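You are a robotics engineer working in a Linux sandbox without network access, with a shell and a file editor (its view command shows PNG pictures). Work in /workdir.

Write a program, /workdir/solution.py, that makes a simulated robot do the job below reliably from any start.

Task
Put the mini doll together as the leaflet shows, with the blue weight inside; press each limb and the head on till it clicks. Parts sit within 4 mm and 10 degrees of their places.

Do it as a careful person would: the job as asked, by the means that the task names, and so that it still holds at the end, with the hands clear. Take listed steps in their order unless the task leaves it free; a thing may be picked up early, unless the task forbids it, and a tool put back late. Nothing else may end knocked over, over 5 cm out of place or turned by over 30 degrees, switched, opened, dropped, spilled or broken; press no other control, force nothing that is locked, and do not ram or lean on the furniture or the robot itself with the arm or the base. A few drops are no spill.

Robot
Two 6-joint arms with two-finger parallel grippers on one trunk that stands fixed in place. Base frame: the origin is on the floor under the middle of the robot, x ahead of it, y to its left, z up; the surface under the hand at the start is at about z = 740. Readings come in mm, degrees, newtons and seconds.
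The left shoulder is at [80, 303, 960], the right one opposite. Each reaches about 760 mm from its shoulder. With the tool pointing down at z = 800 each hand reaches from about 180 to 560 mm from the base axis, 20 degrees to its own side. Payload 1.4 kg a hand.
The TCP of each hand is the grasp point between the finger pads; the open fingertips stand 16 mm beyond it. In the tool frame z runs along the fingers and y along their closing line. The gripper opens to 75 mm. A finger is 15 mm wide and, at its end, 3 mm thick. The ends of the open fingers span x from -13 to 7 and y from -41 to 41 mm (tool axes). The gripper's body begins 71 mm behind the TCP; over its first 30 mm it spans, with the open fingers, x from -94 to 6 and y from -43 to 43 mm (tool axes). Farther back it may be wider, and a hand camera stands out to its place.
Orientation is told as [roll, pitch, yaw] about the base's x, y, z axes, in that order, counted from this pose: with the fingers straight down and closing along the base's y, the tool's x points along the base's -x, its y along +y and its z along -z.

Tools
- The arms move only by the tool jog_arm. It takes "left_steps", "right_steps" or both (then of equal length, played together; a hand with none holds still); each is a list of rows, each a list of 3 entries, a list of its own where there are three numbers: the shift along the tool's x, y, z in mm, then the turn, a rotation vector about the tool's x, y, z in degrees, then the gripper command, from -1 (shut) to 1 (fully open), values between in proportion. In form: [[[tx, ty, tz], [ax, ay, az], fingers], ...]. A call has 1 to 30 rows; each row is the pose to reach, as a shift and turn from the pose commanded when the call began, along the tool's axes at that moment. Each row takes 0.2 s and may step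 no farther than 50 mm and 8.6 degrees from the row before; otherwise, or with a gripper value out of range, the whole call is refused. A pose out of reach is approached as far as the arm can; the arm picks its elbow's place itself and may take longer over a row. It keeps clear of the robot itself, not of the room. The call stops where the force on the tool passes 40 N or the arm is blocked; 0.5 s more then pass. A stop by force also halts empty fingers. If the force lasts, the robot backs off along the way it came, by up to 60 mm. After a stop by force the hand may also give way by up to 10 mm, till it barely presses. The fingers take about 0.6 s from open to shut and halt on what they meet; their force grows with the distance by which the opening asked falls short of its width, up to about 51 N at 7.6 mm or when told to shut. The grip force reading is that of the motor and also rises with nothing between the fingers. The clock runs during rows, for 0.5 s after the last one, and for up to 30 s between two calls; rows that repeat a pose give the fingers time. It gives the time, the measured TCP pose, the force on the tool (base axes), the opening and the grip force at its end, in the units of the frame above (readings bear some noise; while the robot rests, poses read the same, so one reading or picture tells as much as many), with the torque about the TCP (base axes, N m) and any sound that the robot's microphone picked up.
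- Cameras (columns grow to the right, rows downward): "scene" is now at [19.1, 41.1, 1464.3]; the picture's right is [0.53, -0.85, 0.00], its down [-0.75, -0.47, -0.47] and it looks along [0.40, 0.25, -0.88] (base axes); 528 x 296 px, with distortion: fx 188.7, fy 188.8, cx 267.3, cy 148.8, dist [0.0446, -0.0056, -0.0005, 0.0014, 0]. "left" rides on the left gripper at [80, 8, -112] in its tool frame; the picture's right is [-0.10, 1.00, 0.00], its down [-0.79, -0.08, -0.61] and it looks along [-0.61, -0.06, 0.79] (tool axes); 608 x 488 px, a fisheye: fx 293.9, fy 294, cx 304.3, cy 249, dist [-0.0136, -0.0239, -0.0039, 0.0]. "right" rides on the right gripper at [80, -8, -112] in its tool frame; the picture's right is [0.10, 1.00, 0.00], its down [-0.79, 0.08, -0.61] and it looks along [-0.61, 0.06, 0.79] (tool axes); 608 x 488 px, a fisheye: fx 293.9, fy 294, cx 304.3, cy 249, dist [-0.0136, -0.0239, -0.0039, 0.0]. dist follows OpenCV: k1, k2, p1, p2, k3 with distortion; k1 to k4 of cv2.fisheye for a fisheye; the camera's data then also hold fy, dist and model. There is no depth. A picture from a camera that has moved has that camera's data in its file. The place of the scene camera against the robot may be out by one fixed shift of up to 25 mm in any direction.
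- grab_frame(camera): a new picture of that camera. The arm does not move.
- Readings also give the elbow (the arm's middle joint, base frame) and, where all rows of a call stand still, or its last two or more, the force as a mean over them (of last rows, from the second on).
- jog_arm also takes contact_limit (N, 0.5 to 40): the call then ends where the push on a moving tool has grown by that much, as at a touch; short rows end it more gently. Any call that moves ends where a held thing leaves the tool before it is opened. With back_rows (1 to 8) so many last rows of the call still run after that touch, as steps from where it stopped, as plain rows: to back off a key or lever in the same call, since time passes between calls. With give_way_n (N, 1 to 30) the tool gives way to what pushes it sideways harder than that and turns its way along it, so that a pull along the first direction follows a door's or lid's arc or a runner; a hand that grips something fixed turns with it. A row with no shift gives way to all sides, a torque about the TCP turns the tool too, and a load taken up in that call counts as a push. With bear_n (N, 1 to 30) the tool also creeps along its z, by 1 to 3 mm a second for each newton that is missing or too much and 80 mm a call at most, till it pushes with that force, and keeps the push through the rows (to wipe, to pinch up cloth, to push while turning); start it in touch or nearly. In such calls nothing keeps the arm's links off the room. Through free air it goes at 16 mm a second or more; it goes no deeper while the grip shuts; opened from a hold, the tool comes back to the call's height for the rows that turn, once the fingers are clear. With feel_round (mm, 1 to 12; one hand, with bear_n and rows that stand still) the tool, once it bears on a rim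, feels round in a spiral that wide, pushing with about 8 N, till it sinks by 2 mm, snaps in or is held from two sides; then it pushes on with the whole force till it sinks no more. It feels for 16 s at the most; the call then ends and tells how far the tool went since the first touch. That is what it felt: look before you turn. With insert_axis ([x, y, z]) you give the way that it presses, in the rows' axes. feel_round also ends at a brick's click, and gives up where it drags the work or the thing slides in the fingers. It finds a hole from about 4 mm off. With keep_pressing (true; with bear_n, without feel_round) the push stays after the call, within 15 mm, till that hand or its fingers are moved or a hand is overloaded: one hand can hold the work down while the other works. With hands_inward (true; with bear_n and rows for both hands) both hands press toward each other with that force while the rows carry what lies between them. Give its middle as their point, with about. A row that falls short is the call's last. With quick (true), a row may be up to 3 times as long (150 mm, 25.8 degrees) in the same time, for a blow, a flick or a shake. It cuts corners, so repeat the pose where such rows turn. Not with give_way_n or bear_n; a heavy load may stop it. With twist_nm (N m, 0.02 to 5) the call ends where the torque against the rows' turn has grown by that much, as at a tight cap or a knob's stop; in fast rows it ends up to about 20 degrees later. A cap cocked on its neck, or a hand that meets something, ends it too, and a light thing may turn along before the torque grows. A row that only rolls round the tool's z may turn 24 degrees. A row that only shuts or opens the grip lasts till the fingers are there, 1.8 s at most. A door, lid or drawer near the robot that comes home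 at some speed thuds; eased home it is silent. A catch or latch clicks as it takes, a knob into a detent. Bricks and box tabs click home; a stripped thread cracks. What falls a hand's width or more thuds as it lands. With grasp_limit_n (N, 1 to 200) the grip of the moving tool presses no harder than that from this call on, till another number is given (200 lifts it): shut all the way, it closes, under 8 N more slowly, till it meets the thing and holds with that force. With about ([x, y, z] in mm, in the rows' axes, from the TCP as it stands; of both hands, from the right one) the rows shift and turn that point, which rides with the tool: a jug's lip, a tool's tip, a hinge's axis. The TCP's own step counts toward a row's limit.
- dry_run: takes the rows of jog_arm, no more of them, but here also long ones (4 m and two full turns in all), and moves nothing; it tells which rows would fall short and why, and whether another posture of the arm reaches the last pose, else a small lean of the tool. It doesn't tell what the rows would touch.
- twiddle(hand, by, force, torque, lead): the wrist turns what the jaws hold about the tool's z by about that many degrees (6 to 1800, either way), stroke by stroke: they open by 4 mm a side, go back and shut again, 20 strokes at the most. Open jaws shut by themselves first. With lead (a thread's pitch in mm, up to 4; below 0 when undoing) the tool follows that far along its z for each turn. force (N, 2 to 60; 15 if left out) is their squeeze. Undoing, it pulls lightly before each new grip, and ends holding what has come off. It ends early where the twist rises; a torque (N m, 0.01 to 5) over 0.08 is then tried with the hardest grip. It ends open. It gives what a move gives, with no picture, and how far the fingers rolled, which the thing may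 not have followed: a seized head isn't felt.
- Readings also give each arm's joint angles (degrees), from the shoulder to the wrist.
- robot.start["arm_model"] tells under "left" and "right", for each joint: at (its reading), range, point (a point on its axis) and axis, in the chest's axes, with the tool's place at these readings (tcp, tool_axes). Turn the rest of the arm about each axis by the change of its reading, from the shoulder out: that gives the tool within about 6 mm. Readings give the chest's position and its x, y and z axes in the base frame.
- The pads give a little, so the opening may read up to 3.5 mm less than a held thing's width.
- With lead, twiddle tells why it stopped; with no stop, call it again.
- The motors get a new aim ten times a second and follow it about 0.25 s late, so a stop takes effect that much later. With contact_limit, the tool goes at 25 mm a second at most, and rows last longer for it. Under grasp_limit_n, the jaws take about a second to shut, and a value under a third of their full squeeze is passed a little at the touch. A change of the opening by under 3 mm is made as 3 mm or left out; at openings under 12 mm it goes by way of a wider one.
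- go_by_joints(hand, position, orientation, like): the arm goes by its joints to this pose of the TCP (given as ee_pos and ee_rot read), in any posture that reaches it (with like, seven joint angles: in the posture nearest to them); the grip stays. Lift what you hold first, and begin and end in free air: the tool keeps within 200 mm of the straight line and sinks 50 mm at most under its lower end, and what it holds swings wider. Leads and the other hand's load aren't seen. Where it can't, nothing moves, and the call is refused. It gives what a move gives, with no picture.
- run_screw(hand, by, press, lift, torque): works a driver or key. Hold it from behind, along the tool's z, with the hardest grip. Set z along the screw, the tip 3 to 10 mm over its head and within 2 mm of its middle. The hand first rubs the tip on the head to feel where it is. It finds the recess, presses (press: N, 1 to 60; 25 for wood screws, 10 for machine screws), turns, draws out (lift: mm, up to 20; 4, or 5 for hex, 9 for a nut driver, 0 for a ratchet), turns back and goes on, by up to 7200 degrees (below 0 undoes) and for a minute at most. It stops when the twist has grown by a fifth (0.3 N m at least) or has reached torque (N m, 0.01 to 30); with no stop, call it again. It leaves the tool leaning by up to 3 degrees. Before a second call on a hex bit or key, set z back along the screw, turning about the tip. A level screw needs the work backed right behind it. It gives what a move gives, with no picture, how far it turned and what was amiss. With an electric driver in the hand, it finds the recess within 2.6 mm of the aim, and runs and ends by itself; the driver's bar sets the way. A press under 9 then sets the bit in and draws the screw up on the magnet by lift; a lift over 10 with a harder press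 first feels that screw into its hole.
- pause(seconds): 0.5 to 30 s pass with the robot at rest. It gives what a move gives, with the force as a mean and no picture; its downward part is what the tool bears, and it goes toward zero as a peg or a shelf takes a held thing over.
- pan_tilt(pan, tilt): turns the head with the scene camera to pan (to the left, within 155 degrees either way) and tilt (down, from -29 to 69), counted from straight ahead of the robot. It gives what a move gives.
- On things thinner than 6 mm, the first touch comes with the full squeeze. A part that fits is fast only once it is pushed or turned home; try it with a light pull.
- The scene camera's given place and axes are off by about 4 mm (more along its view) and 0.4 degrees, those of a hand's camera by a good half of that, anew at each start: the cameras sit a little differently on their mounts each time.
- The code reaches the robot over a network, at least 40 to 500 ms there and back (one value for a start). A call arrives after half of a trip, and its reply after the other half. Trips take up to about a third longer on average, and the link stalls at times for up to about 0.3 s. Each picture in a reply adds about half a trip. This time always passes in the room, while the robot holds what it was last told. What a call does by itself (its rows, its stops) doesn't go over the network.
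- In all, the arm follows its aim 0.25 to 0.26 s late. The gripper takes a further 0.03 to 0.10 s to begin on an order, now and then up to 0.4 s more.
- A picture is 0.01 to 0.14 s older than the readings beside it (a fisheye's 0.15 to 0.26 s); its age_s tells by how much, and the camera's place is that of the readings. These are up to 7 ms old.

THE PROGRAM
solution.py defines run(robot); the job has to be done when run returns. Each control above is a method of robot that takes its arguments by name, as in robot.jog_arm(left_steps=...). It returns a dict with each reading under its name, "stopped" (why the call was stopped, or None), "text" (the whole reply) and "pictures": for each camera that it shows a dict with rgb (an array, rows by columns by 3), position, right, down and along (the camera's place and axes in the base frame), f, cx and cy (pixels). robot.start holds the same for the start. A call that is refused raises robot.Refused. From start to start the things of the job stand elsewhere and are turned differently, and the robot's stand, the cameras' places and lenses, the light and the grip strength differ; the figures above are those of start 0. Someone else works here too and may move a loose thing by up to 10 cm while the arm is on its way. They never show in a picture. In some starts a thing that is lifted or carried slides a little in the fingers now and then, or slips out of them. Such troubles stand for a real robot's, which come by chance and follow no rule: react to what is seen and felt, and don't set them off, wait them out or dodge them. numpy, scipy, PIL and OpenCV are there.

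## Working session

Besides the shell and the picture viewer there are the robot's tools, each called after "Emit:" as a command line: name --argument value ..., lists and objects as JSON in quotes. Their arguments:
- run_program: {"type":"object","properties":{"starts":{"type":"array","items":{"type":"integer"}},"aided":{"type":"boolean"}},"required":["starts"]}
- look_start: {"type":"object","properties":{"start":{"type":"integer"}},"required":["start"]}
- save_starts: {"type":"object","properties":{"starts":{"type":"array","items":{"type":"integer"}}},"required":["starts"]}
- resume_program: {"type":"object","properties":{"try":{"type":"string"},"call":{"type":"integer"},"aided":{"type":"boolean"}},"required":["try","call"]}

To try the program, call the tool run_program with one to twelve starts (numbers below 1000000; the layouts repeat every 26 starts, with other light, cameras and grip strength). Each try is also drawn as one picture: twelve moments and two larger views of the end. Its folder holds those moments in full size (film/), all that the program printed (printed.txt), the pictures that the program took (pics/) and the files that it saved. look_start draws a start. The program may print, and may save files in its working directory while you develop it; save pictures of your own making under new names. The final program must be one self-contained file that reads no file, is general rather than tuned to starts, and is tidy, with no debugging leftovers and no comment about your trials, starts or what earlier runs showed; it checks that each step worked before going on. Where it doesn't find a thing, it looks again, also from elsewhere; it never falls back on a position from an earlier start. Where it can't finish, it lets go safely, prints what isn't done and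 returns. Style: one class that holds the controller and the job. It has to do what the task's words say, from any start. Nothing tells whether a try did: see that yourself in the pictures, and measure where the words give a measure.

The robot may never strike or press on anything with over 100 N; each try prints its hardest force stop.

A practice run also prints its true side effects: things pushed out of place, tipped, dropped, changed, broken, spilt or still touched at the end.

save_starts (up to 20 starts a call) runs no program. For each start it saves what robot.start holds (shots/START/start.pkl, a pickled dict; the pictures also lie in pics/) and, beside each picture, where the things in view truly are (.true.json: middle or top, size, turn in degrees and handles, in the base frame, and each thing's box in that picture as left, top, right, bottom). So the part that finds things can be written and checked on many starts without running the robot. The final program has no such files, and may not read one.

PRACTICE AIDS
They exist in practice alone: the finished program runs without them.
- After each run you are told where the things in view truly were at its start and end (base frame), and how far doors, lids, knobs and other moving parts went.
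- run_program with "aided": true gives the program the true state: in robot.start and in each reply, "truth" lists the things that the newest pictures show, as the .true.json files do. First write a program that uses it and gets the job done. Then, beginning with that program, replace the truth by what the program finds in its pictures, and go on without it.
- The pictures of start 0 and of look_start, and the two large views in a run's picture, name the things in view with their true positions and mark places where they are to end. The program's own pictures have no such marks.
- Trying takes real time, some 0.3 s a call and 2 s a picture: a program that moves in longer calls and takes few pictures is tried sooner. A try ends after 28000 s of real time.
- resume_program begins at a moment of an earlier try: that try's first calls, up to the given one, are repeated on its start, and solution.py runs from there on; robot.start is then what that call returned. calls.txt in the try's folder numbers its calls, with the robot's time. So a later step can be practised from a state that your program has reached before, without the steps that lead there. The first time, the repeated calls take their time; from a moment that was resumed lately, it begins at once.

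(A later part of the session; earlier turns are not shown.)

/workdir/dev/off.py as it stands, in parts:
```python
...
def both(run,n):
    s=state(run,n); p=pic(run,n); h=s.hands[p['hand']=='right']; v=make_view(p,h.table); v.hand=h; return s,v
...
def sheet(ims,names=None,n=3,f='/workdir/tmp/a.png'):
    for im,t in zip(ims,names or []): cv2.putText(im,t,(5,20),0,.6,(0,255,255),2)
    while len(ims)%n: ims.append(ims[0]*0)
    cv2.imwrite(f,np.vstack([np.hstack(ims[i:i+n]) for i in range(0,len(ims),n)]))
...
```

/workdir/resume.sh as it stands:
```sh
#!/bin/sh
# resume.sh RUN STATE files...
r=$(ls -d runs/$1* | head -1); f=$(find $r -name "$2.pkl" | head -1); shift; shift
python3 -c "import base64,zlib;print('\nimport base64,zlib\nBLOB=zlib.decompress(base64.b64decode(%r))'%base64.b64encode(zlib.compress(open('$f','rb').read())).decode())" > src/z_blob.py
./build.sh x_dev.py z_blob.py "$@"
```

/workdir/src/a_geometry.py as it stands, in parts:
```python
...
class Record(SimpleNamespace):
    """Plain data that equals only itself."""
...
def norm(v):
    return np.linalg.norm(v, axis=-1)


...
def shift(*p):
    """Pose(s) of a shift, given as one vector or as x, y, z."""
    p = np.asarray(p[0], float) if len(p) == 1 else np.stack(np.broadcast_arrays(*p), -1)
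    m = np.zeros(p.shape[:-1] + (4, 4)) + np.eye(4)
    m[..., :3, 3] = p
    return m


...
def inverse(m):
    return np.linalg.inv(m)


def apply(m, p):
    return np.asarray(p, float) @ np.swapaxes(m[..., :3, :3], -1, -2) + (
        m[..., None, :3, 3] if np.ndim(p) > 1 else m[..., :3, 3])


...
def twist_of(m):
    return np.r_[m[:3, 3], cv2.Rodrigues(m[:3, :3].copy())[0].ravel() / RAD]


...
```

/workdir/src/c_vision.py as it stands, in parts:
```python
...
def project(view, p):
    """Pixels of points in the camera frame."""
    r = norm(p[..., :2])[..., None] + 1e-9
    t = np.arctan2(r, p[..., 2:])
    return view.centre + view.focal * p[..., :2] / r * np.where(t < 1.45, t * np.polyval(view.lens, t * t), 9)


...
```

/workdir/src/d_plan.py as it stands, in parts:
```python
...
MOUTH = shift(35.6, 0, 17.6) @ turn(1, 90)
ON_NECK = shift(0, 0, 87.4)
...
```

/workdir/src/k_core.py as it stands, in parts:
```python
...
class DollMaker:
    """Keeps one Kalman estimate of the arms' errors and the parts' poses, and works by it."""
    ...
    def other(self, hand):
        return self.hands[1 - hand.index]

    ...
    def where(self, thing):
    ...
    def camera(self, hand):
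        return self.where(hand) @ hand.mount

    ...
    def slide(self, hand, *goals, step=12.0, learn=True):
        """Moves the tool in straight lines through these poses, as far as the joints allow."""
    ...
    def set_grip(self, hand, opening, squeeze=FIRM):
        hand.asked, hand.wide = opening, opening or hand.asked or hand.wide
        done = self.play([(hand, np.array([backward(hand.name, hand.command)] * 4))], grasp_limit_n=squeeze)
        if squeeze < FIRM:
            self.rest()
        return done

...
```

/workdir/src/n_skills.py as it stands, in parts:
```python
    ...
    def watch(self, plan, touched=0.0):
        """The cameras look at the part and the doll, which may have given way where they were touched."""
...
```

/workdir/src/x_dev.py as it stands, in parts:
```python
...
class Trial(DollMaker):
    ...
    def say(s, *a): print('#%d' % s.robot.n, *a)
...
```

View /workdir/tmp/a.png

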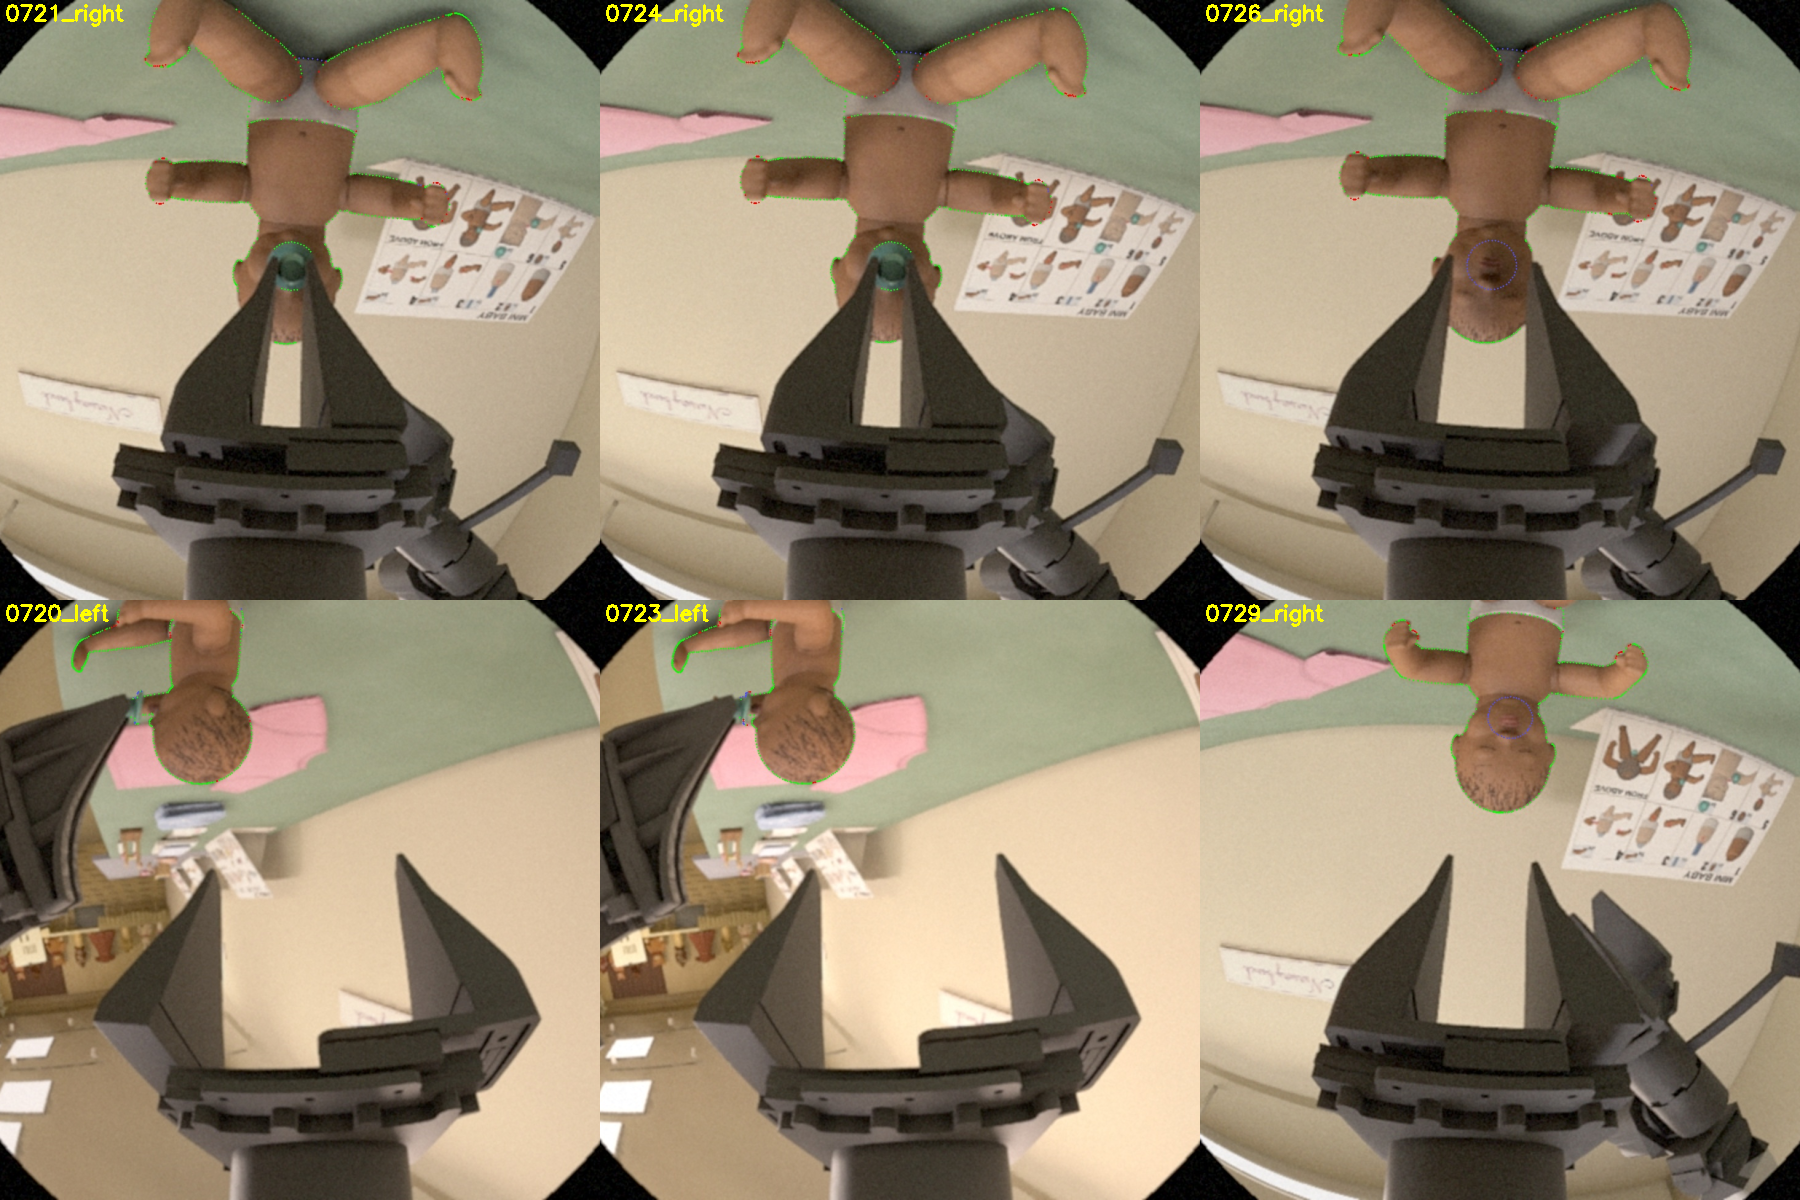

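```bash
cd /workdir/dev; export OMP_NUM_THREADS=1 OPENBLAS_NUM_THREADS=1; cat > w7.py <<'E'
from off import *
ims=[];names=[]
for a in sys.argv[1:]:
    run,n=a.split(':'); s,v=both(run,int(n))
    uv=project(v,apply(inverse(s.camera(v.hand))@s.where(s.torso)@ON_NECK@MOUTH,(0,0,2.)))
    im=cv2.getRectSubPix((255*(v.rgb/255.)**.7).astype(np.uint8),(56,56),tuple(uv.tolist()))
    ims.append(cv2.resize(im,(448,448),interpolation=cv2.INTER_CUBIC)[...,::-1].copy()); names.append(a)
sheet(ims,names,4)
E
python3 w7.py 049_start118:720 049_start118:723 049_start123:701 049_start123:704 049_start114:615 049_start114:618 049_start113:719 049_start113:722 049_start111:982 049_start111:985 048_start7:891 047_start8:737; for r in 041 042 043 044; do echo == $r; grep -v " look " ../runs/$r*/printed.txt | sed 's/  */ /g' | cut -c1-140 | tail -8; done
```

```text
== 041
 File "solution.py", line 2238, in run
 for c in ('right', 'scene'): tell(R.grab_frame(camera=c))
 ~~~~^^^^^^^^^^^^^^^^^^^^^^^^
 File "solution.py", line 2234, in tell
 print(R.n, r['clock'], r['right_ee_pos'], r['right_grip_width'], r['right_finger_force'], r['right_contact_force'], r.get('stopped'), [(t['
 ~^^^^^^^^^
KeyError: 'clock'
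== 042
42 None None None None None None [('ll torso', [356.0, 137.0, 788.0], 0)]
43 90.2 [350.2, 139.2, 825.8] 45.5 8.5 [-0.8, -1.0, -1.1] None [('ll torso', [351.0, 135.0, 791.0], 5)]
44 91.4 [350.3, 139.3, 825.9] 45.5 8.1 [-0.3, -1.7, -0.6] None [('ll torso', [351.0, 135.0, 791.0], 5)]
45 None None None None None None [('ll torso', [351.0, 135.0, 791.0], 5)]
46 93.1 [350.3, 139.4, 826.1] 45.5 8.2 [-0.9, -0.5, -1.6] None [('ll torso', [351.0, 135.0, 792.0], 5)]
47 None None None None None None [('ll torso', [351.0, 135.0, 792.0], 5)]
48 94.7 [350.3, 139.5, 826.3] 45.5 8.5 [-0.2, -0.8, -1.8] None [('ll torso', [351.0, 135.0, 792.0], 5)]
49 None None None None None None [('ll torso', [351.0, 135.0, 792.0], 5)]
== 043
#513 picked 10.6 [ 0.32 6.32 -0.79 5.94 -0.54 -0.43]
#520 read [ 1.06 -12.21 23.23] seen [ -0.06 -12.01 23.75 0.18 0.01 -0.34] F [-0.1 -0.2 1.3]
#524 read [-0.08 0.49 3.31] seen [ 0.45 1.76 4.98 0.32 -0.51 -0.16] F [ 0.3 4.5 -1.6]
#524 gap 4.981077938722784 [ 0. -0.45 -1.76] head [ 0.24 0.06 -0.81 0.01 -0.16 -0. ]
#524 open False
#525 jog_arm ['heard: thud, thud']
#525 opened False
#529 rest (np.float64(2.1316282072803006e-14), array([ 0., 0., -0.]), np.float64(0.0))
== 044
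#585 read [0.45 0.58 0.23] seen [ 0.16 0.57 -0.19 -1.25 -0.53 -0.61] F [-1. -1. -0.2]
#585 gap -0.19 [ 0. -0.16 -0.57] head [ 0.22 0.06 -0.8 -0.14 -0.12 0.45] torso [469.93 64.53 741.33 0.09 0.57 162.71] [('ll torso', [473.0, 
#591 settle right False 6 [ 0.95 -0.56 0.09 -0.66 1.39 -0.26] bias [ 0.03 -0.06 -0.34 0.15 0.06 -0.06] band [0.25 0.6 0.42 0.42 0.48 0.29]
#593 read [ 0.25 0.09 -0.43] seen [ 0.32 0.35 -0.24 -1.17 -0.38 -0.97] F [ 0.4 -0.4 0.3]
#593 gap -0.24 [ 0. -0.32 -0.35] head [ 0.21 0.07 -0.8 -0.13 -0.1 0.47] torso [469.92 64.55 741.37 0.14 0.51 162.64] [('ll torso', [473.0, 7
#593 open False
#594 opened False
#598 rest (np.float64(0.32089039145127884), array([ 0. , 0.04, -1.18]), np.float64(0.7689424429906209))
```

View /workdir/tmp/a.png

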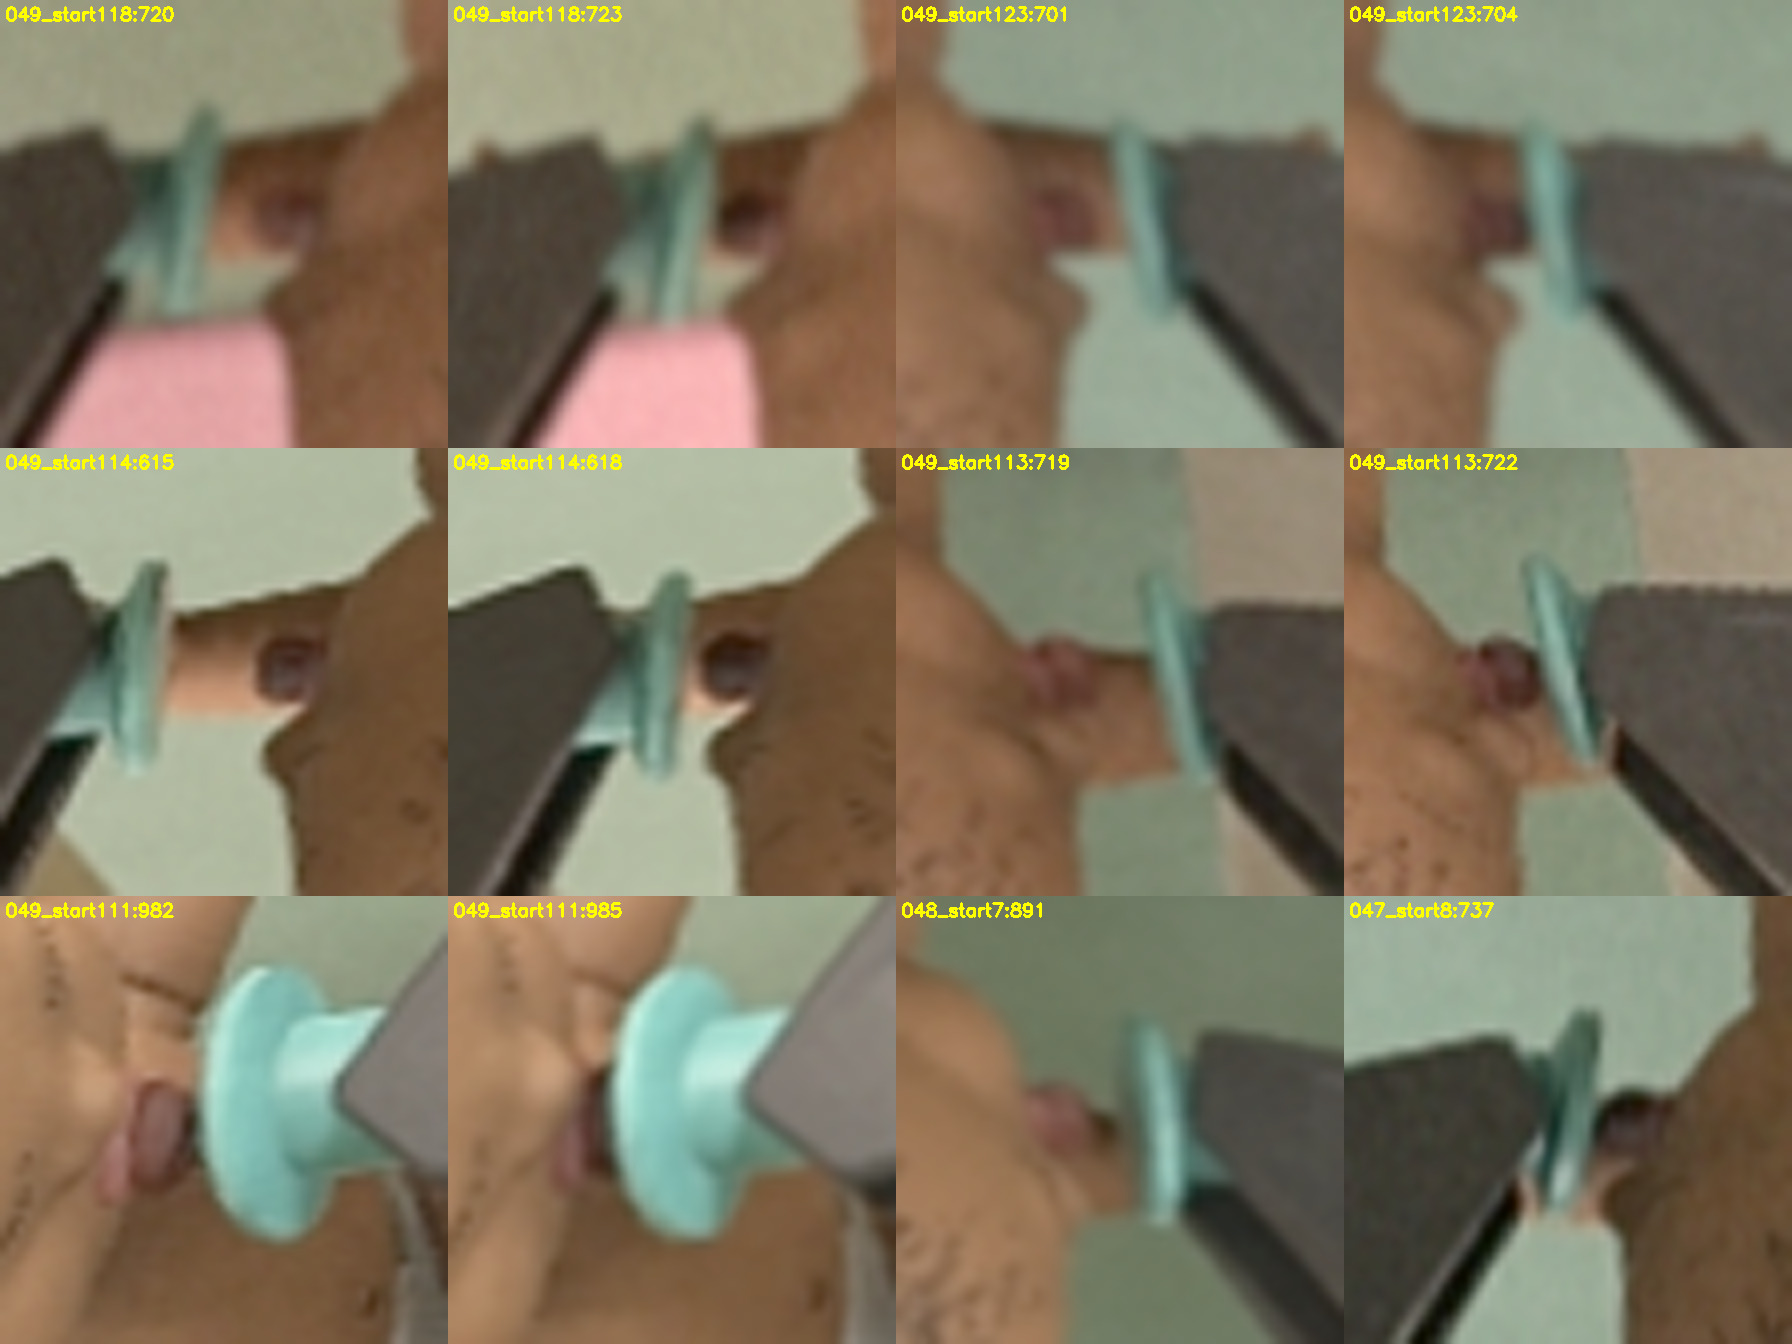

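```bash
cd /workdir; cat > src/x_s.py <<'E'


class E(Trial):
    def look(s, hand, *w, **k): return DollMaker.look(s, hand, *w, **k)
    def setup(s):
        part = s.soother; job = s.jobs[0]; pose = inverse(s.where(s.torso)) @ s.where(part)
        seat = min(job.seats, key=lambda m: norm(twist_of(inverse(m) @ pose)[3:]))
        s.p = Record(hand=part.parent, part=part, job=job, seat=seat, holder=None, watchers=[s.other(part.parent), part.parent])
        s.h = s.p.hand; s.home0 = s.where(s.h); s.out = s.where(s.torso)[:3, :3] @ job.out
        return s.p
    def tr(s, what):
        s.robot.grab_frame(camera=s.h.name)
        T = {t['name'].split()[-1]: t for t in s.robot.truth}
        s.say(what, 'moved %.1f' % ((s.where(s.h)[:3, 3] - s.home0[:3, 3]) @ s.out), 'open %.1f' % s.h.opening, [(k, T[k]['centre'], T[k].get('tilt')) for k in ('torso', 'head', 'soother') if k in T], 'click' * s.clicked)
    def go(s, d, step=1.0):
        s.slide(s.h, shift(s.out * d) @ s.home0, step=step, learn=False)
E
cat > src/x_e.py <<'E'


def run(robot):
    s = E(robot); s.setup(); print(robot.start['text'][-300:]); s.tr('start'); print(s.robot.last['text']); print([t for t in s.robot.truth if 'sooth' in t['name']])
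    for d in (-1.5, -3, -4.5, -6, -8, -10):
        s.go(d); s.tr('push')
        if s.clicked: break
    s.go(0); s.tr('back')
    s.set_grip(s.h, 32); s.tr('opened')
E
./resume.sh 049_start118 0724 x_s.py x_e.py
```

```text
(no output)
```

Emit:
resume_program --try "049_start118" --call 724 --aided true

```text
start 118: the program ran to its end; ended at 1175 s after 7 calls; force stops 0; side effects: none; picture: runs/050_start118/film.png
truly, at the start (base frame, mm): mini doll torso middle [545.0, -193.0, 788.0], turned 166.0 degrees; body weight middle [744.0, 110.0, 781.0], turned -93.0 degrees; mini doll leg middle [498.0, 246.0, 758.0], turned 13.0 degrees; mini doll leg middle [524.0, 6.0, 758.0], turned -5.0 degrees; mini doll arm middle [625.0, 155.0, 750.0], turned 153.0 degrees; mini doll arm middle [703.0, -38.0, 750.0], turned 174.0 degrees; mini doll head middle [503.0, 100.0, 774.0], turned 76.0 degrees; magnetic soother middle [672.0, -137.0, 748.0], turned -150.0 degrees
truly, at the end (base frame, mm): mini doll torso middle [528.0, -155.0, 788.0], turned -90.0 degrees; body weight middle [528.0, -156.0, 805.0], turned -22.0 degrees; mini doll leg middle [465.0, -124.0, 760.0], turned -117.0 degrees; mini doll leg middle [465.0, -186.0, 760.0], turned 118.0 degrees; mini doll arm middle [499.0, -109.0, 810.0], turned -166.0 degrees; mini doll arm middle [500.0, -201.0, 810.0], turned 166.0 degrees; mini doll head middle [525.0, -155.0, 862.0], turned -91.0 degrees; magnetic soother middle [485.0, -154.0, 846.0], turned -91.0 degrees; pink baby t-shirt middle [633.0, -500.0, 742.0], its own corners (two of the hem, then the upper outer ends) [[466.0, -653.0, 742.0], [438.0, -385.0, 745.0], [699.0, -283.0, 743.0], [743.0, -699.0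, 743.0]], the middle of its top edge [793.0, -483.0, 742.0], 100% lying open
taken
#725 start moved 0.0 open 11.7 [('torso', [527.0, -155.0, 788.0], 1), ('head', [525.0, -155.0, 862.0], 1), ('soother', [484.0, -154.0, 846.0], 93)] 
taken
[{'name': 'magnetic soother', 'centre': [484.0, -154.0, 846.0], 'size': [21.0, 21.0, 15.0], 'yaw': -95.0, 'tilt': 93, 'foot_top_z': [831.0, 861.0]}]
#726 jog_arm ['heard: snap']
#727 push moved -0.8 open 11.7 [('torso', [528.0, -155.0, 788.0], 0), ('head', [525.0, -154.0, 862.0], 0), ('soother', [485.0, -154.0, 846.0], 92)] click
#729 back moved -0.4 open 11.7 [('torso', [528.0, -155.0, 788.0], 0), ('head', [525.0, -155.0, 862.0], 0), ('soother', [485.0, -154.0, 846.0], 90)] click
#731 opened moved -0.3 open 31.7 [('torso', [528.0, -155.0, 788.0], 0), ('head', [525.0, -155.0, 862.0], 0), ('soother', [485.0, -154.0, 846.0], 90)] click
```

```bash
cd /workdir; cat > src/x_e.py <<'E'


def run(robot):
    s = E(robot); p = s.setup(); s.tr('start')
    def see():
        s.watch(p, 0.7)
    for d in (2, 4):
        s.go(d); s.tr('pull')
    see()
    for d in (0, -1, -2, -3, -4.5):
        s.go(d); s.tr('push')
        if s.clicked: break
    see()
    for d in (1, 3, 6, 10):
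        s.go(d); s.tr('pull'); see()
    s.set_grip(s.h, 32); s.tr('opened')
E
./resume.sh 049_start118 0724 x_s.py x_e.py
```

```text
(no output)
```

Emit:
resume_program --try "049_start118" --call 724 --aided true

```text
start 118: the program ran to its end; ended at 1196 s after 33 calls; force stops 0; side effects: none; picture: runs/051_start118/film.png
truly, at the start (base frame, mm): mini doll torso middle [545.0, -193.0, 788.0], turned 166.0 degrees; body weight middle [744.0, 110.0, 781.0], turned -93.0 degrees; mini doll leg middle [498.0, 246.0, 758.0], turned 13.0 degrees; mini doll leg middle [524.0, 6.0, 758.0], turned -5.0 degrees; mini doll arm middle [625.0, 155.0, 750.0], turned 153.0 degrees; mini doll arm middle [703.0, -38.0, 750.0], turned 174.0 degrees; mini doll head middle [503.0, 100.0, 774.0], turned 76.0 degrees; magnetic soother middle [672.0, -137.0, 748.0], turned -150.0 degrees
truly, at the end (base frame, mm): mini doll torso middle [521.0, -154.0, 788.0], turned -90.0 degrees; mini doll leg middle [457.0, -123.0, 760.0], turned -117.0 degrees; mini doll leg middle [458.0, -186.0, 760.0], turned 118.0 degrees; mini doll arm middle [492.0, -109.0, 810.0], turned -166.0 degrees; mini doll arm middle [492.0, -200.0, 810.0], turned 166.0 degrees; mini doll head middle [518.0, -154.0, 862.0], turned -91.0 degrees; magnetic soother middle [477.0, -154.0, 846.0], turned -91.0 degrees; pink baby t-shirt middle [633.0, -500.0, 742.0], its own corners (two of the hem, then the upper outer ends) [[466.0, -653.0, 742.0], [438.0, -385.0, 745.0], [699.0, -283.0, 743.0], [743.0, -699.0, 743.0]], the middle of its top edge [793.0, -483.0, 742.0], 100% lying open
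#725 start moved 0.0 open 11.7 [('torso', [527.0, -155.0, 788.0], 1), ('head', [525.0, -155.0, 862.0], 1), ('soother', [484.0, -154.0, 846.0], 93)] 
#727 pull moved 0.8 open 11.7 [('torso', [527.0, -155.0, 788.0], 1), ('head', [525.0, -155.0, 862.0], 1), ('soother', [484.0, -155.0, 847.0], 93)] 
#729 pull moved 3.0 open 11.7 [('torso', [526.0, -155.0, 788.0], 0), ('head', [523.0, -155.0, 862.0], 0), ('soother', [481.0, -155.0, 846.0], 93)] 
#731 read [ 1.32 -0.28  3.  ] seen [-0.06  0.11  2.18 -0.23  0.2   0.15] F [ 0.2 -0.2  1.9]
#733 push moved 0.7 open 11.7 [('torso', [527.0, -155.0, 788.0], 0), ('head', [524.0, -155.0, 862.0], 0), ('soother', [483.0, -154.0, 846.0], 93)] 
#735 push moved -0.6 open 11.7 [('torso', [527.0, -154.0, 788.0], 1), ('head', [525.0, -154.0, 862.0], 1), ('soother', [484.0, -153.0, 846.0], 93)] 
#736 jog_arm ['heard: snap']
#737 push moved -1.2 open 11.7 [('torso', [528.0, -155.0, 788.0], 0), ('head', [525.0, -154.0, 862.0], 0), ('soother', [485.0, -154.0, 846.0], 91)] click
#739 read [-0.52  0.17 -1.89] seen [ 0.3  -0.26  0.09  0.02 -0.43 -0.12] F [-2.9 -1.   2.3]
#741 pull moved -0.0 open 11.7 [('torso', [528.0, -155.0, 788.0], 0), ('head', [525.0, -154.0, 862.0], 0), ('soother', [485.0, -154.0, 846.0], 90)] click
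#743 read [ 1.54 -2.19  0.22] seen [ 0.24 -0.32  0.15  0.22 -0.39  0.02] F [ 1.8  1.9 -1.6]
#745 pull moved 0.9 open 11.7 [('torso', [528.0, -154.0, 788.0], 0), ('head', [525.0, -154.0, 862.0], 0), ('soother', [485.0, -154.0, 846.0], 90)] click
#747 read [ 1.03 -0.72  0.96] seen [ 0.27 -0.31  0.14  0.43 -0.65 -0.05] F [ 2.1 -0.5 -1.4]
#749 pull moved 4.7 open 11.7 [('torso', [525.0, -154.0, 788.0], 1), ('head', [520.0, -154.0, 862.0], 1), ('soother', [480.0, -154.0, 846.0], 91)] click
#751 read [0.16 0.36 4.27] seen [ 0.35 -0.28  0.23  1.21 -0.94  0.09] F [ 2.1  0.4 -3.1]
#753 pull moved 8.3 open 11.7 [('torso', [520.0, -154.0, 788.0], 1), ('head', [515.0, -154.0, 862.0], 1), ('soother', [475.0, -154.0, 846.0], 91)] click
#755 read [ 0.42 -0.57  5.41] seen [ 0.26 -0.34  0.13  1.25 -0.94  0.31] F [ 2.6  0.5 -2.3]
#757 opened moved 5.6 open 31.7 [('torso', [521.0, -154.0, 788.0], 0), ('head', [518.0, -154.0, 862.0], 0), ('soother', [477.0, -154.0, 846.0], 90)] click
```

```bash
cd /workdir; cat > src/x_e.py <<'E'


def run(robot):
    s = E(robot); p = s.setup(); s.tr('start')
    def see():
        s.watch(p, 0.7)
    for d in (2, 5, 8):
        s.go(d); s.tr('pull'); see()
    for d in (3, 0, -1, -2, -3, -4.5, -6):
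        s.go(d); s.tr('push')
        if s.clicked: break
    see()
    s.set_grip(s.h, 32); s.tr('opened')
E
./resume.sh 049_start114 0619 x_s.py x_e.py
```

```text
(no output)
```

Emit:
resume_program --try "049_start114" --call 619 --aided true

```text
start 114: the program ran to its end; ended at 988 s after 31 calls; force stops 0; side effects: none; picture: runs/052_start114/film.png
truly, at the start (base frame, mm): mini doll torso middle [464.0, 153.0, 788.0], turned -141.0 degrees; body weight middle [543.0, 154.0, 781.0], turned -44.0 degrees; mini doll leg middle [435.0, 289.0, 758.0], turned 23.0 degrees; mini doll leg middle [455.0, -4.0, 758.0], turned 14.0 degrees; mini doll arm middle [667.0, 327.0, 750.0], turned -144.0 degrees; mini doll arm middle [552.0, 3.0, 750.0], turned 165.0 degrees; mini doll head middle [646.0, 204.0, 774.0], turned 57.0 degrees; magnetic soother middle [607.0, -91.0, 748.0], turned 166.0 degrees; pink baby t-shirt middle [584.0, -450.0, 742.0], its own corners (two of the hem, then the upper outer ends) [[417.0, -603.0, 742.0], [388.0, -335.0, 745.0], [649.0, -232.0, 743.0], [693.0, -648.0, 743.0]], the middle of its top edge [743.0, -433.0, 742.0], 100% lying open
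truly, at the end (base frame, mm): mini doll torso middle [493.0, 89.0, 788.0], turned -105.0 degrees; mini doll leg middle [441.0, 136.0, 760.0], turned -143.0 degrees; mini doll leg middle [424.0, 75.0, 760.0], turned 112.0 degrees; mini doll arm middle [478.0, 140.0, 809.0], turned 178.0 degrees; mini doll arm middle [454.0, 52.0, 810.0], turned 151.0 degrees; mini doll head middle [490.0, 89.0, 862.0], turned -105.0 degrees; magnetic soother middle [451.0, 100.0, 846.0], turned 75.0 degrees; leaflet middle [834.0, 150.0, 873.0], turned -86.0 degrees
#620 start moved 0.0 open 11.0 [('torso', [493.0, 88.0, 788.0], 0), ('head', [490.0, 89.0, 862.0], 0), ('soother', [450.0, 100.0, 847.0], 91)] 
#622 pull moved 2.9 open 11.0 [('torso', [493.0, 88.0, 788.0], 0), ('head', [490.0, 89.0, 862.0], 0), ('soother', [450.0, 99.0, 847.0], 91)] 
#624 read [-0.4   0.5   1.89] seen [ 0.81 -0.37  0.19  0.55 -0.73 -0.13] F [ 0.6 -2.3 -1.6]
#626 pull moved 5.9 open 11.0 [('torso', [493.0, 88.0, 788.0], 0), ('head', [490.0, 89.0, 862.0], 0), ('soother', [446.0, 100.0, 845.0], 91)] 
#628 read [ 0.01 -0.17  4.92] seen [-0.58 -0.49  4.54  0.6  -0.08 -0.48] F [ 2.5  3.7 -1.2]
#630 pull moved 7.7 open 11.0 [('torso', [493.0, 88.0, 788.0], 0), ('head', [490.0, 89.0, 862.0], 0), ('soother', [443.0, 100.0, 847.0], 91)] 
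#632 read [ 1.08 -0.25  6.82] seen [ 0.65 -0.34  7.26  0.83 -0.06 -0.26] F [ 0.3 -0.1 -1.4]
#634 push moved 3.5 open 11.0 [('torso', [493.0, 88.0, 788.0], 0), ('head', [490.0, 89.0, 862.0], 0), ('soother', [445.0, 102.0, 849.0], 91)] 
#636 push moved 0.4 open 11.0 [('torso', [493.0, 88.0, 788.0], 0), ('head', [490.0, 89.0, 862.0], 0), ('soother', [449.0, 102.0, 849.0], 91)] 
#638 push moved 0.2 open 11.0 [('torso', [492.0, 88.0, 788.0], 0), ('head', [490.0, 89.0, 862.0], 0), ('soother', [448.0, 101.0, 847.0], 91)] 
#640 push moved -1.3 open 11.0 [('torso', [493.0, 88.0, 788.0], 0), ('head', [490.0, 89.0, 862.0], 0), ('soother', [450.0, 100.0, 847.0], 91)] 
#642 push moved -1.3 open 11.0 [('torso', [493.0, 88.0, 788.0], 0), ('head', [490.0, 89.0, 862.0], 0), ('soother', [450.0, 101.0, 847.0], 91)] 
#644 push moved -1.9 open 11.0 [('torso', [493.0, 89.0, 788.0], 0), ('head', [491.0, 89.0, 862.0], 0), ('soother', [451.0, 102.0, 848.0], 91)] 
#645 jog_arm ['heard: snap']
#646 push moved -2.7 open 11.0 [('torso', [493.0, 89.0, 788.0], 0), ('head', [490.0, 90.0, 862.0], 0), ('soother', [451.0, 100.0, 846.0], 91)] click
#648 read [-0.64 -0.78 -3.47] seen [-0.04  0.14 -0.82  1.52 -0.07 -0.51] F [-1.5 -1.  -0.1]
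#650 opened moved -1.1 open 32.0 [('torso', [493.0, 89.0, 788.0], 0), ('head', [490.0, 89.0, 862.0], 0), ('soother', [451.0, 100.0, 846.0], 90)] click
```

```bash
cd /workdir; ls -ld --time-style=+%H:%M runs/04[89]* runs/05* | awk '{print $6,$7}' | tr '\n' ' '; echo; awk '/JOB soother/{p=1} p' runs/040_start1/printed.txt | grep -e ' read ' -e Setback -e PICK -e picked | sed 's/  */ /g' | cut -c1-120 | head -48
```

```text
05:17 runs/048_start7 05:43 runs/049_start111 05:41 runs/049_start113 05:36 runs/049_start114 05:45 runs/049_start118 05:45 runs/049_start123 05:30 runs/049_start127 06:05 runs/050_start118 07:25 runs/051_start118 07:40 runs/052_start114 
#441 PICK right soother at [521.02 -4.68 739.11 -0.54 0.18 27.12] tilt -24
#458 picked 10.3 [ 0.86 1.45 -2.29 2.17 -1.1 -0.27]
#466 read [ -2.37 -10.29 24.87] seen [-3.8 -9.84 22.99 -1.94 0.32 -0.48] F [ 0. -1.8 0.3]
#470 read [-0.55 -3. 3.56] seen [ 0.51 -2.98 5.47 -0.54 0.11 -0.05] F [-1.1 -1.4 1.1]
#474 read [-0.05 2.02 2.42] seen [-0.08 1.86 2.87 -0.05 -0.04 -0.18] F [-1. -2.8 0.7]
#477 read [ 0.35 1.17 -0.48] seen [ 0.5 0.99 0.05 -0.33 -0.5 -0.07] F [-1.7 -2.4 -0.4]
#481 read [ 2.43 -1.18 2.14] seen [ 2.26 -0.88 2.2 -0.11 0.04 -0.75] F [-0.9 -0.1 0.7]
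#485 read [-1.41 3.63 2.96] seen [-2.38 3.92 2.8 -0.21 -0.97 0.29] F [-1.3 -4.6 0.6]
#489 read [-0.56 -1.08 2.76] seen [-0.79 -0.88 2.84 -0.05 -0.13 -0.58] F [-0.9 -2.1 0.3]
#492 read [-1.16 0.52 -0.02] seen [-0.51 0.8 0.42 0.33 -0.01 0.28] F [-2.1 -3.5 0.2]
#496 read [-1.67 0.87 2.86] seen [-0.84 1.07 2.57 0.49 0.68 0.26] F [-0.8 -0.1 -1.1]
#499 read [ 0.92 -1.15 -1.87] seen [ 0.51 0.32 0.67 -1.13 -0.23 -0.01] F [ 0.7 5.4 -1.1]
#503 read [ 1.23 -6.17 2.51] seen [ 2.24 -7.73 0.37 1.46 1.5 -1.11] F [-0.4 -0.1 -1.2]
#507 read [-2.77 5.26 2.56] seen [-2.05 4.58 2.08 0.09 0.81 0.12] F [-1.1 -1. 1.1]
#511 read [-0.2 1.33 2.58] seen [-0.08 1.38 2.45 -0.16 0.3 -0.06] F [-0.4 0.6 -0.3]
#514 read [ 0.24 -0.72 -1.83] seen [ 0.37 1.02 0.72 -0.97 -0.4 -0.05] F [-1.1 4.5 -0.1]
#518 read [ 0.86 -2.57 3.02] seen [ 1.33 -4.09 0.61 1.36 1.59 -0.45] F [-2.1 -5.2 1.5]
#522 read [-1.64 4.52 3.21] seen [-2.09 4.51 2.57 -0.32 -0.51 0.49] F [-1.9 -3.4 -0.1]
#526 read [0.24 1.16 2.72] seen [ 0.18 1.35 2.46 0.18 -0.29 0.02] F [-0.7 -1.6 -0.3]
#529 read [ 1.75 -1.23 -3.01] seen [ 0.65 1. 0.64 -2.43 -2.05 0.09] F [-1.9 -3.6 0.3]
Setback: the soother won't enter
#532 PICK right soother at [428.59 129.63 933.96 -83.21 -53.76 73.94] tilt 67
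#533 picked 10.3 [-0. -0. 0. 0. 0. 0.]
#540 read [ -1.69 -10.96 24.21] seen [ -1.97 -11.32 23.03 -2.08 0.09 0.18] F [ 0.5 -1. 0. ]
#544 read [-0.18 0.4 2.7 ] seen [ 0.76 0.22 4.53 -0.25 0.19 -0.12] F [-0.9 -1.4 1.2]
#547 read [-0.78 -0.74 -0.53] seen [-0.5 0.2 0.46 -0.23 0.26 -0.01] F [-0.4 0.8 -1.8]
#551 read [-1.26 3.09 3.48] seen [-0.98 2.03 3.15 0.39 0.88 0.24] F [-0.9 -2.3 0.6]
#555 read [ 3.58 -2.22 2.64] seen [ 3.84 -1.83 3.38 -0.47 -0.19 -0.19] F [-0.7 -0.2 0.3]
#559 read [-1.19 -1.49 3.59] seen [-1.01 -1.59 3.9 -0.23 -0.07 -0.43] F [-2.6 -4.3 0. ]
#562 read [ 0.88 -0.04 -0.96] seen [ 0.45 1.03 1.16 -0.93 -0.88 -0.13] F [-2.5 -4.4 -0.2]
#566 read [-2.29 -1.7 3.3 ] seen [-1.61 -2.57 1.58 1.2 1.4 -0.17] F [-1.4 -3.1 0. ]
#570 read [-0.03 -0.23 3.51] seen [-0.38 -0.09 3.03 0.21 0.06 -0.03] F [-0.8 -3.1 -0.5]
#573 read [-0.22 -0.2 -0.9 ] seen [ 0.04 0.77 1.3 -0.74 -0.2 0.24] F [-1.5 1.3 1. ]
#577 read [ 2.92 -2.15 2.31] seen [ 2.7 -2.52 0.33 0.37 0.27 -0.41] F [-0.7 1.6 1. ]
#581 read [0.41 1.78 2.68] seen [ 0.3 1.49 1.53 0.36 0.67 -0.08] F [-1.4 -4.3 0.6]
#584 read [-0.17 0.55 -0.59] seen [ 0.18 1.72 1.33 -0.77 -0.77 0.05] F [-0.9 2.3 -0.4]
#588 read [-2.92 3.81 3.63] seen [-2.37 2.71 2.15 0.99 1.43 0.35] F [-0.8 -2.6 0.2]
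#592 read [-0. -3.21 2.51] seen [ 0.34 -3.51 2.32 -0.16 0.55 0.07] F [-1.8 -2.7 0.9]
#596 read [-0.21 0.48 2.89] seen [-0.39 0.69 2.14 0.16 -0. 0.07] F [-1.2 -2. 0.1]
#599 read [-0.02 0.95 -1.71] seen [ 0.23 2. 1.21 -1.53 -0.31 0.21] F [-1.6 0. 1.9]
#603 read [-1.53 1.82 3.92] seen [-1.1 0.95 1.77 1.8 1.41 0.24] F [-2.4 -4. 0.5]
#606 read [ 0.45 -1.47 -2.92] seen [ 0.25 1.56 1.14 -1.94 -1.2 0.56] F [0.1 4.4 0.2]
Setback: the soother won't enter
#609 PICK right soother at [426.13 129.42 931.82 -81.29 -56.06 77.53] tilt 64
#610 picked 10.3 [-0. -0. 0. 0. 0. 0.]
#617 read [ -4.37 -10.87 24.43] seen [ -4.46 -10.6 23.06 0.88 -0.63 0.34] F [ 0.6 -0.1 2.1]
#621 read [-0.12 1.02 3.72] seen [ 1.33 0.85 5.62 -0.33 0.17 0.05] F [-1.8 -3.9 0.7]
#624 read [ 2.62 -5.2 -2.29] seen [ 2.4 -4.89 -1.47 -0.67 0.1 -0.5 ] F [-0.3 2.5 -0.2]
```

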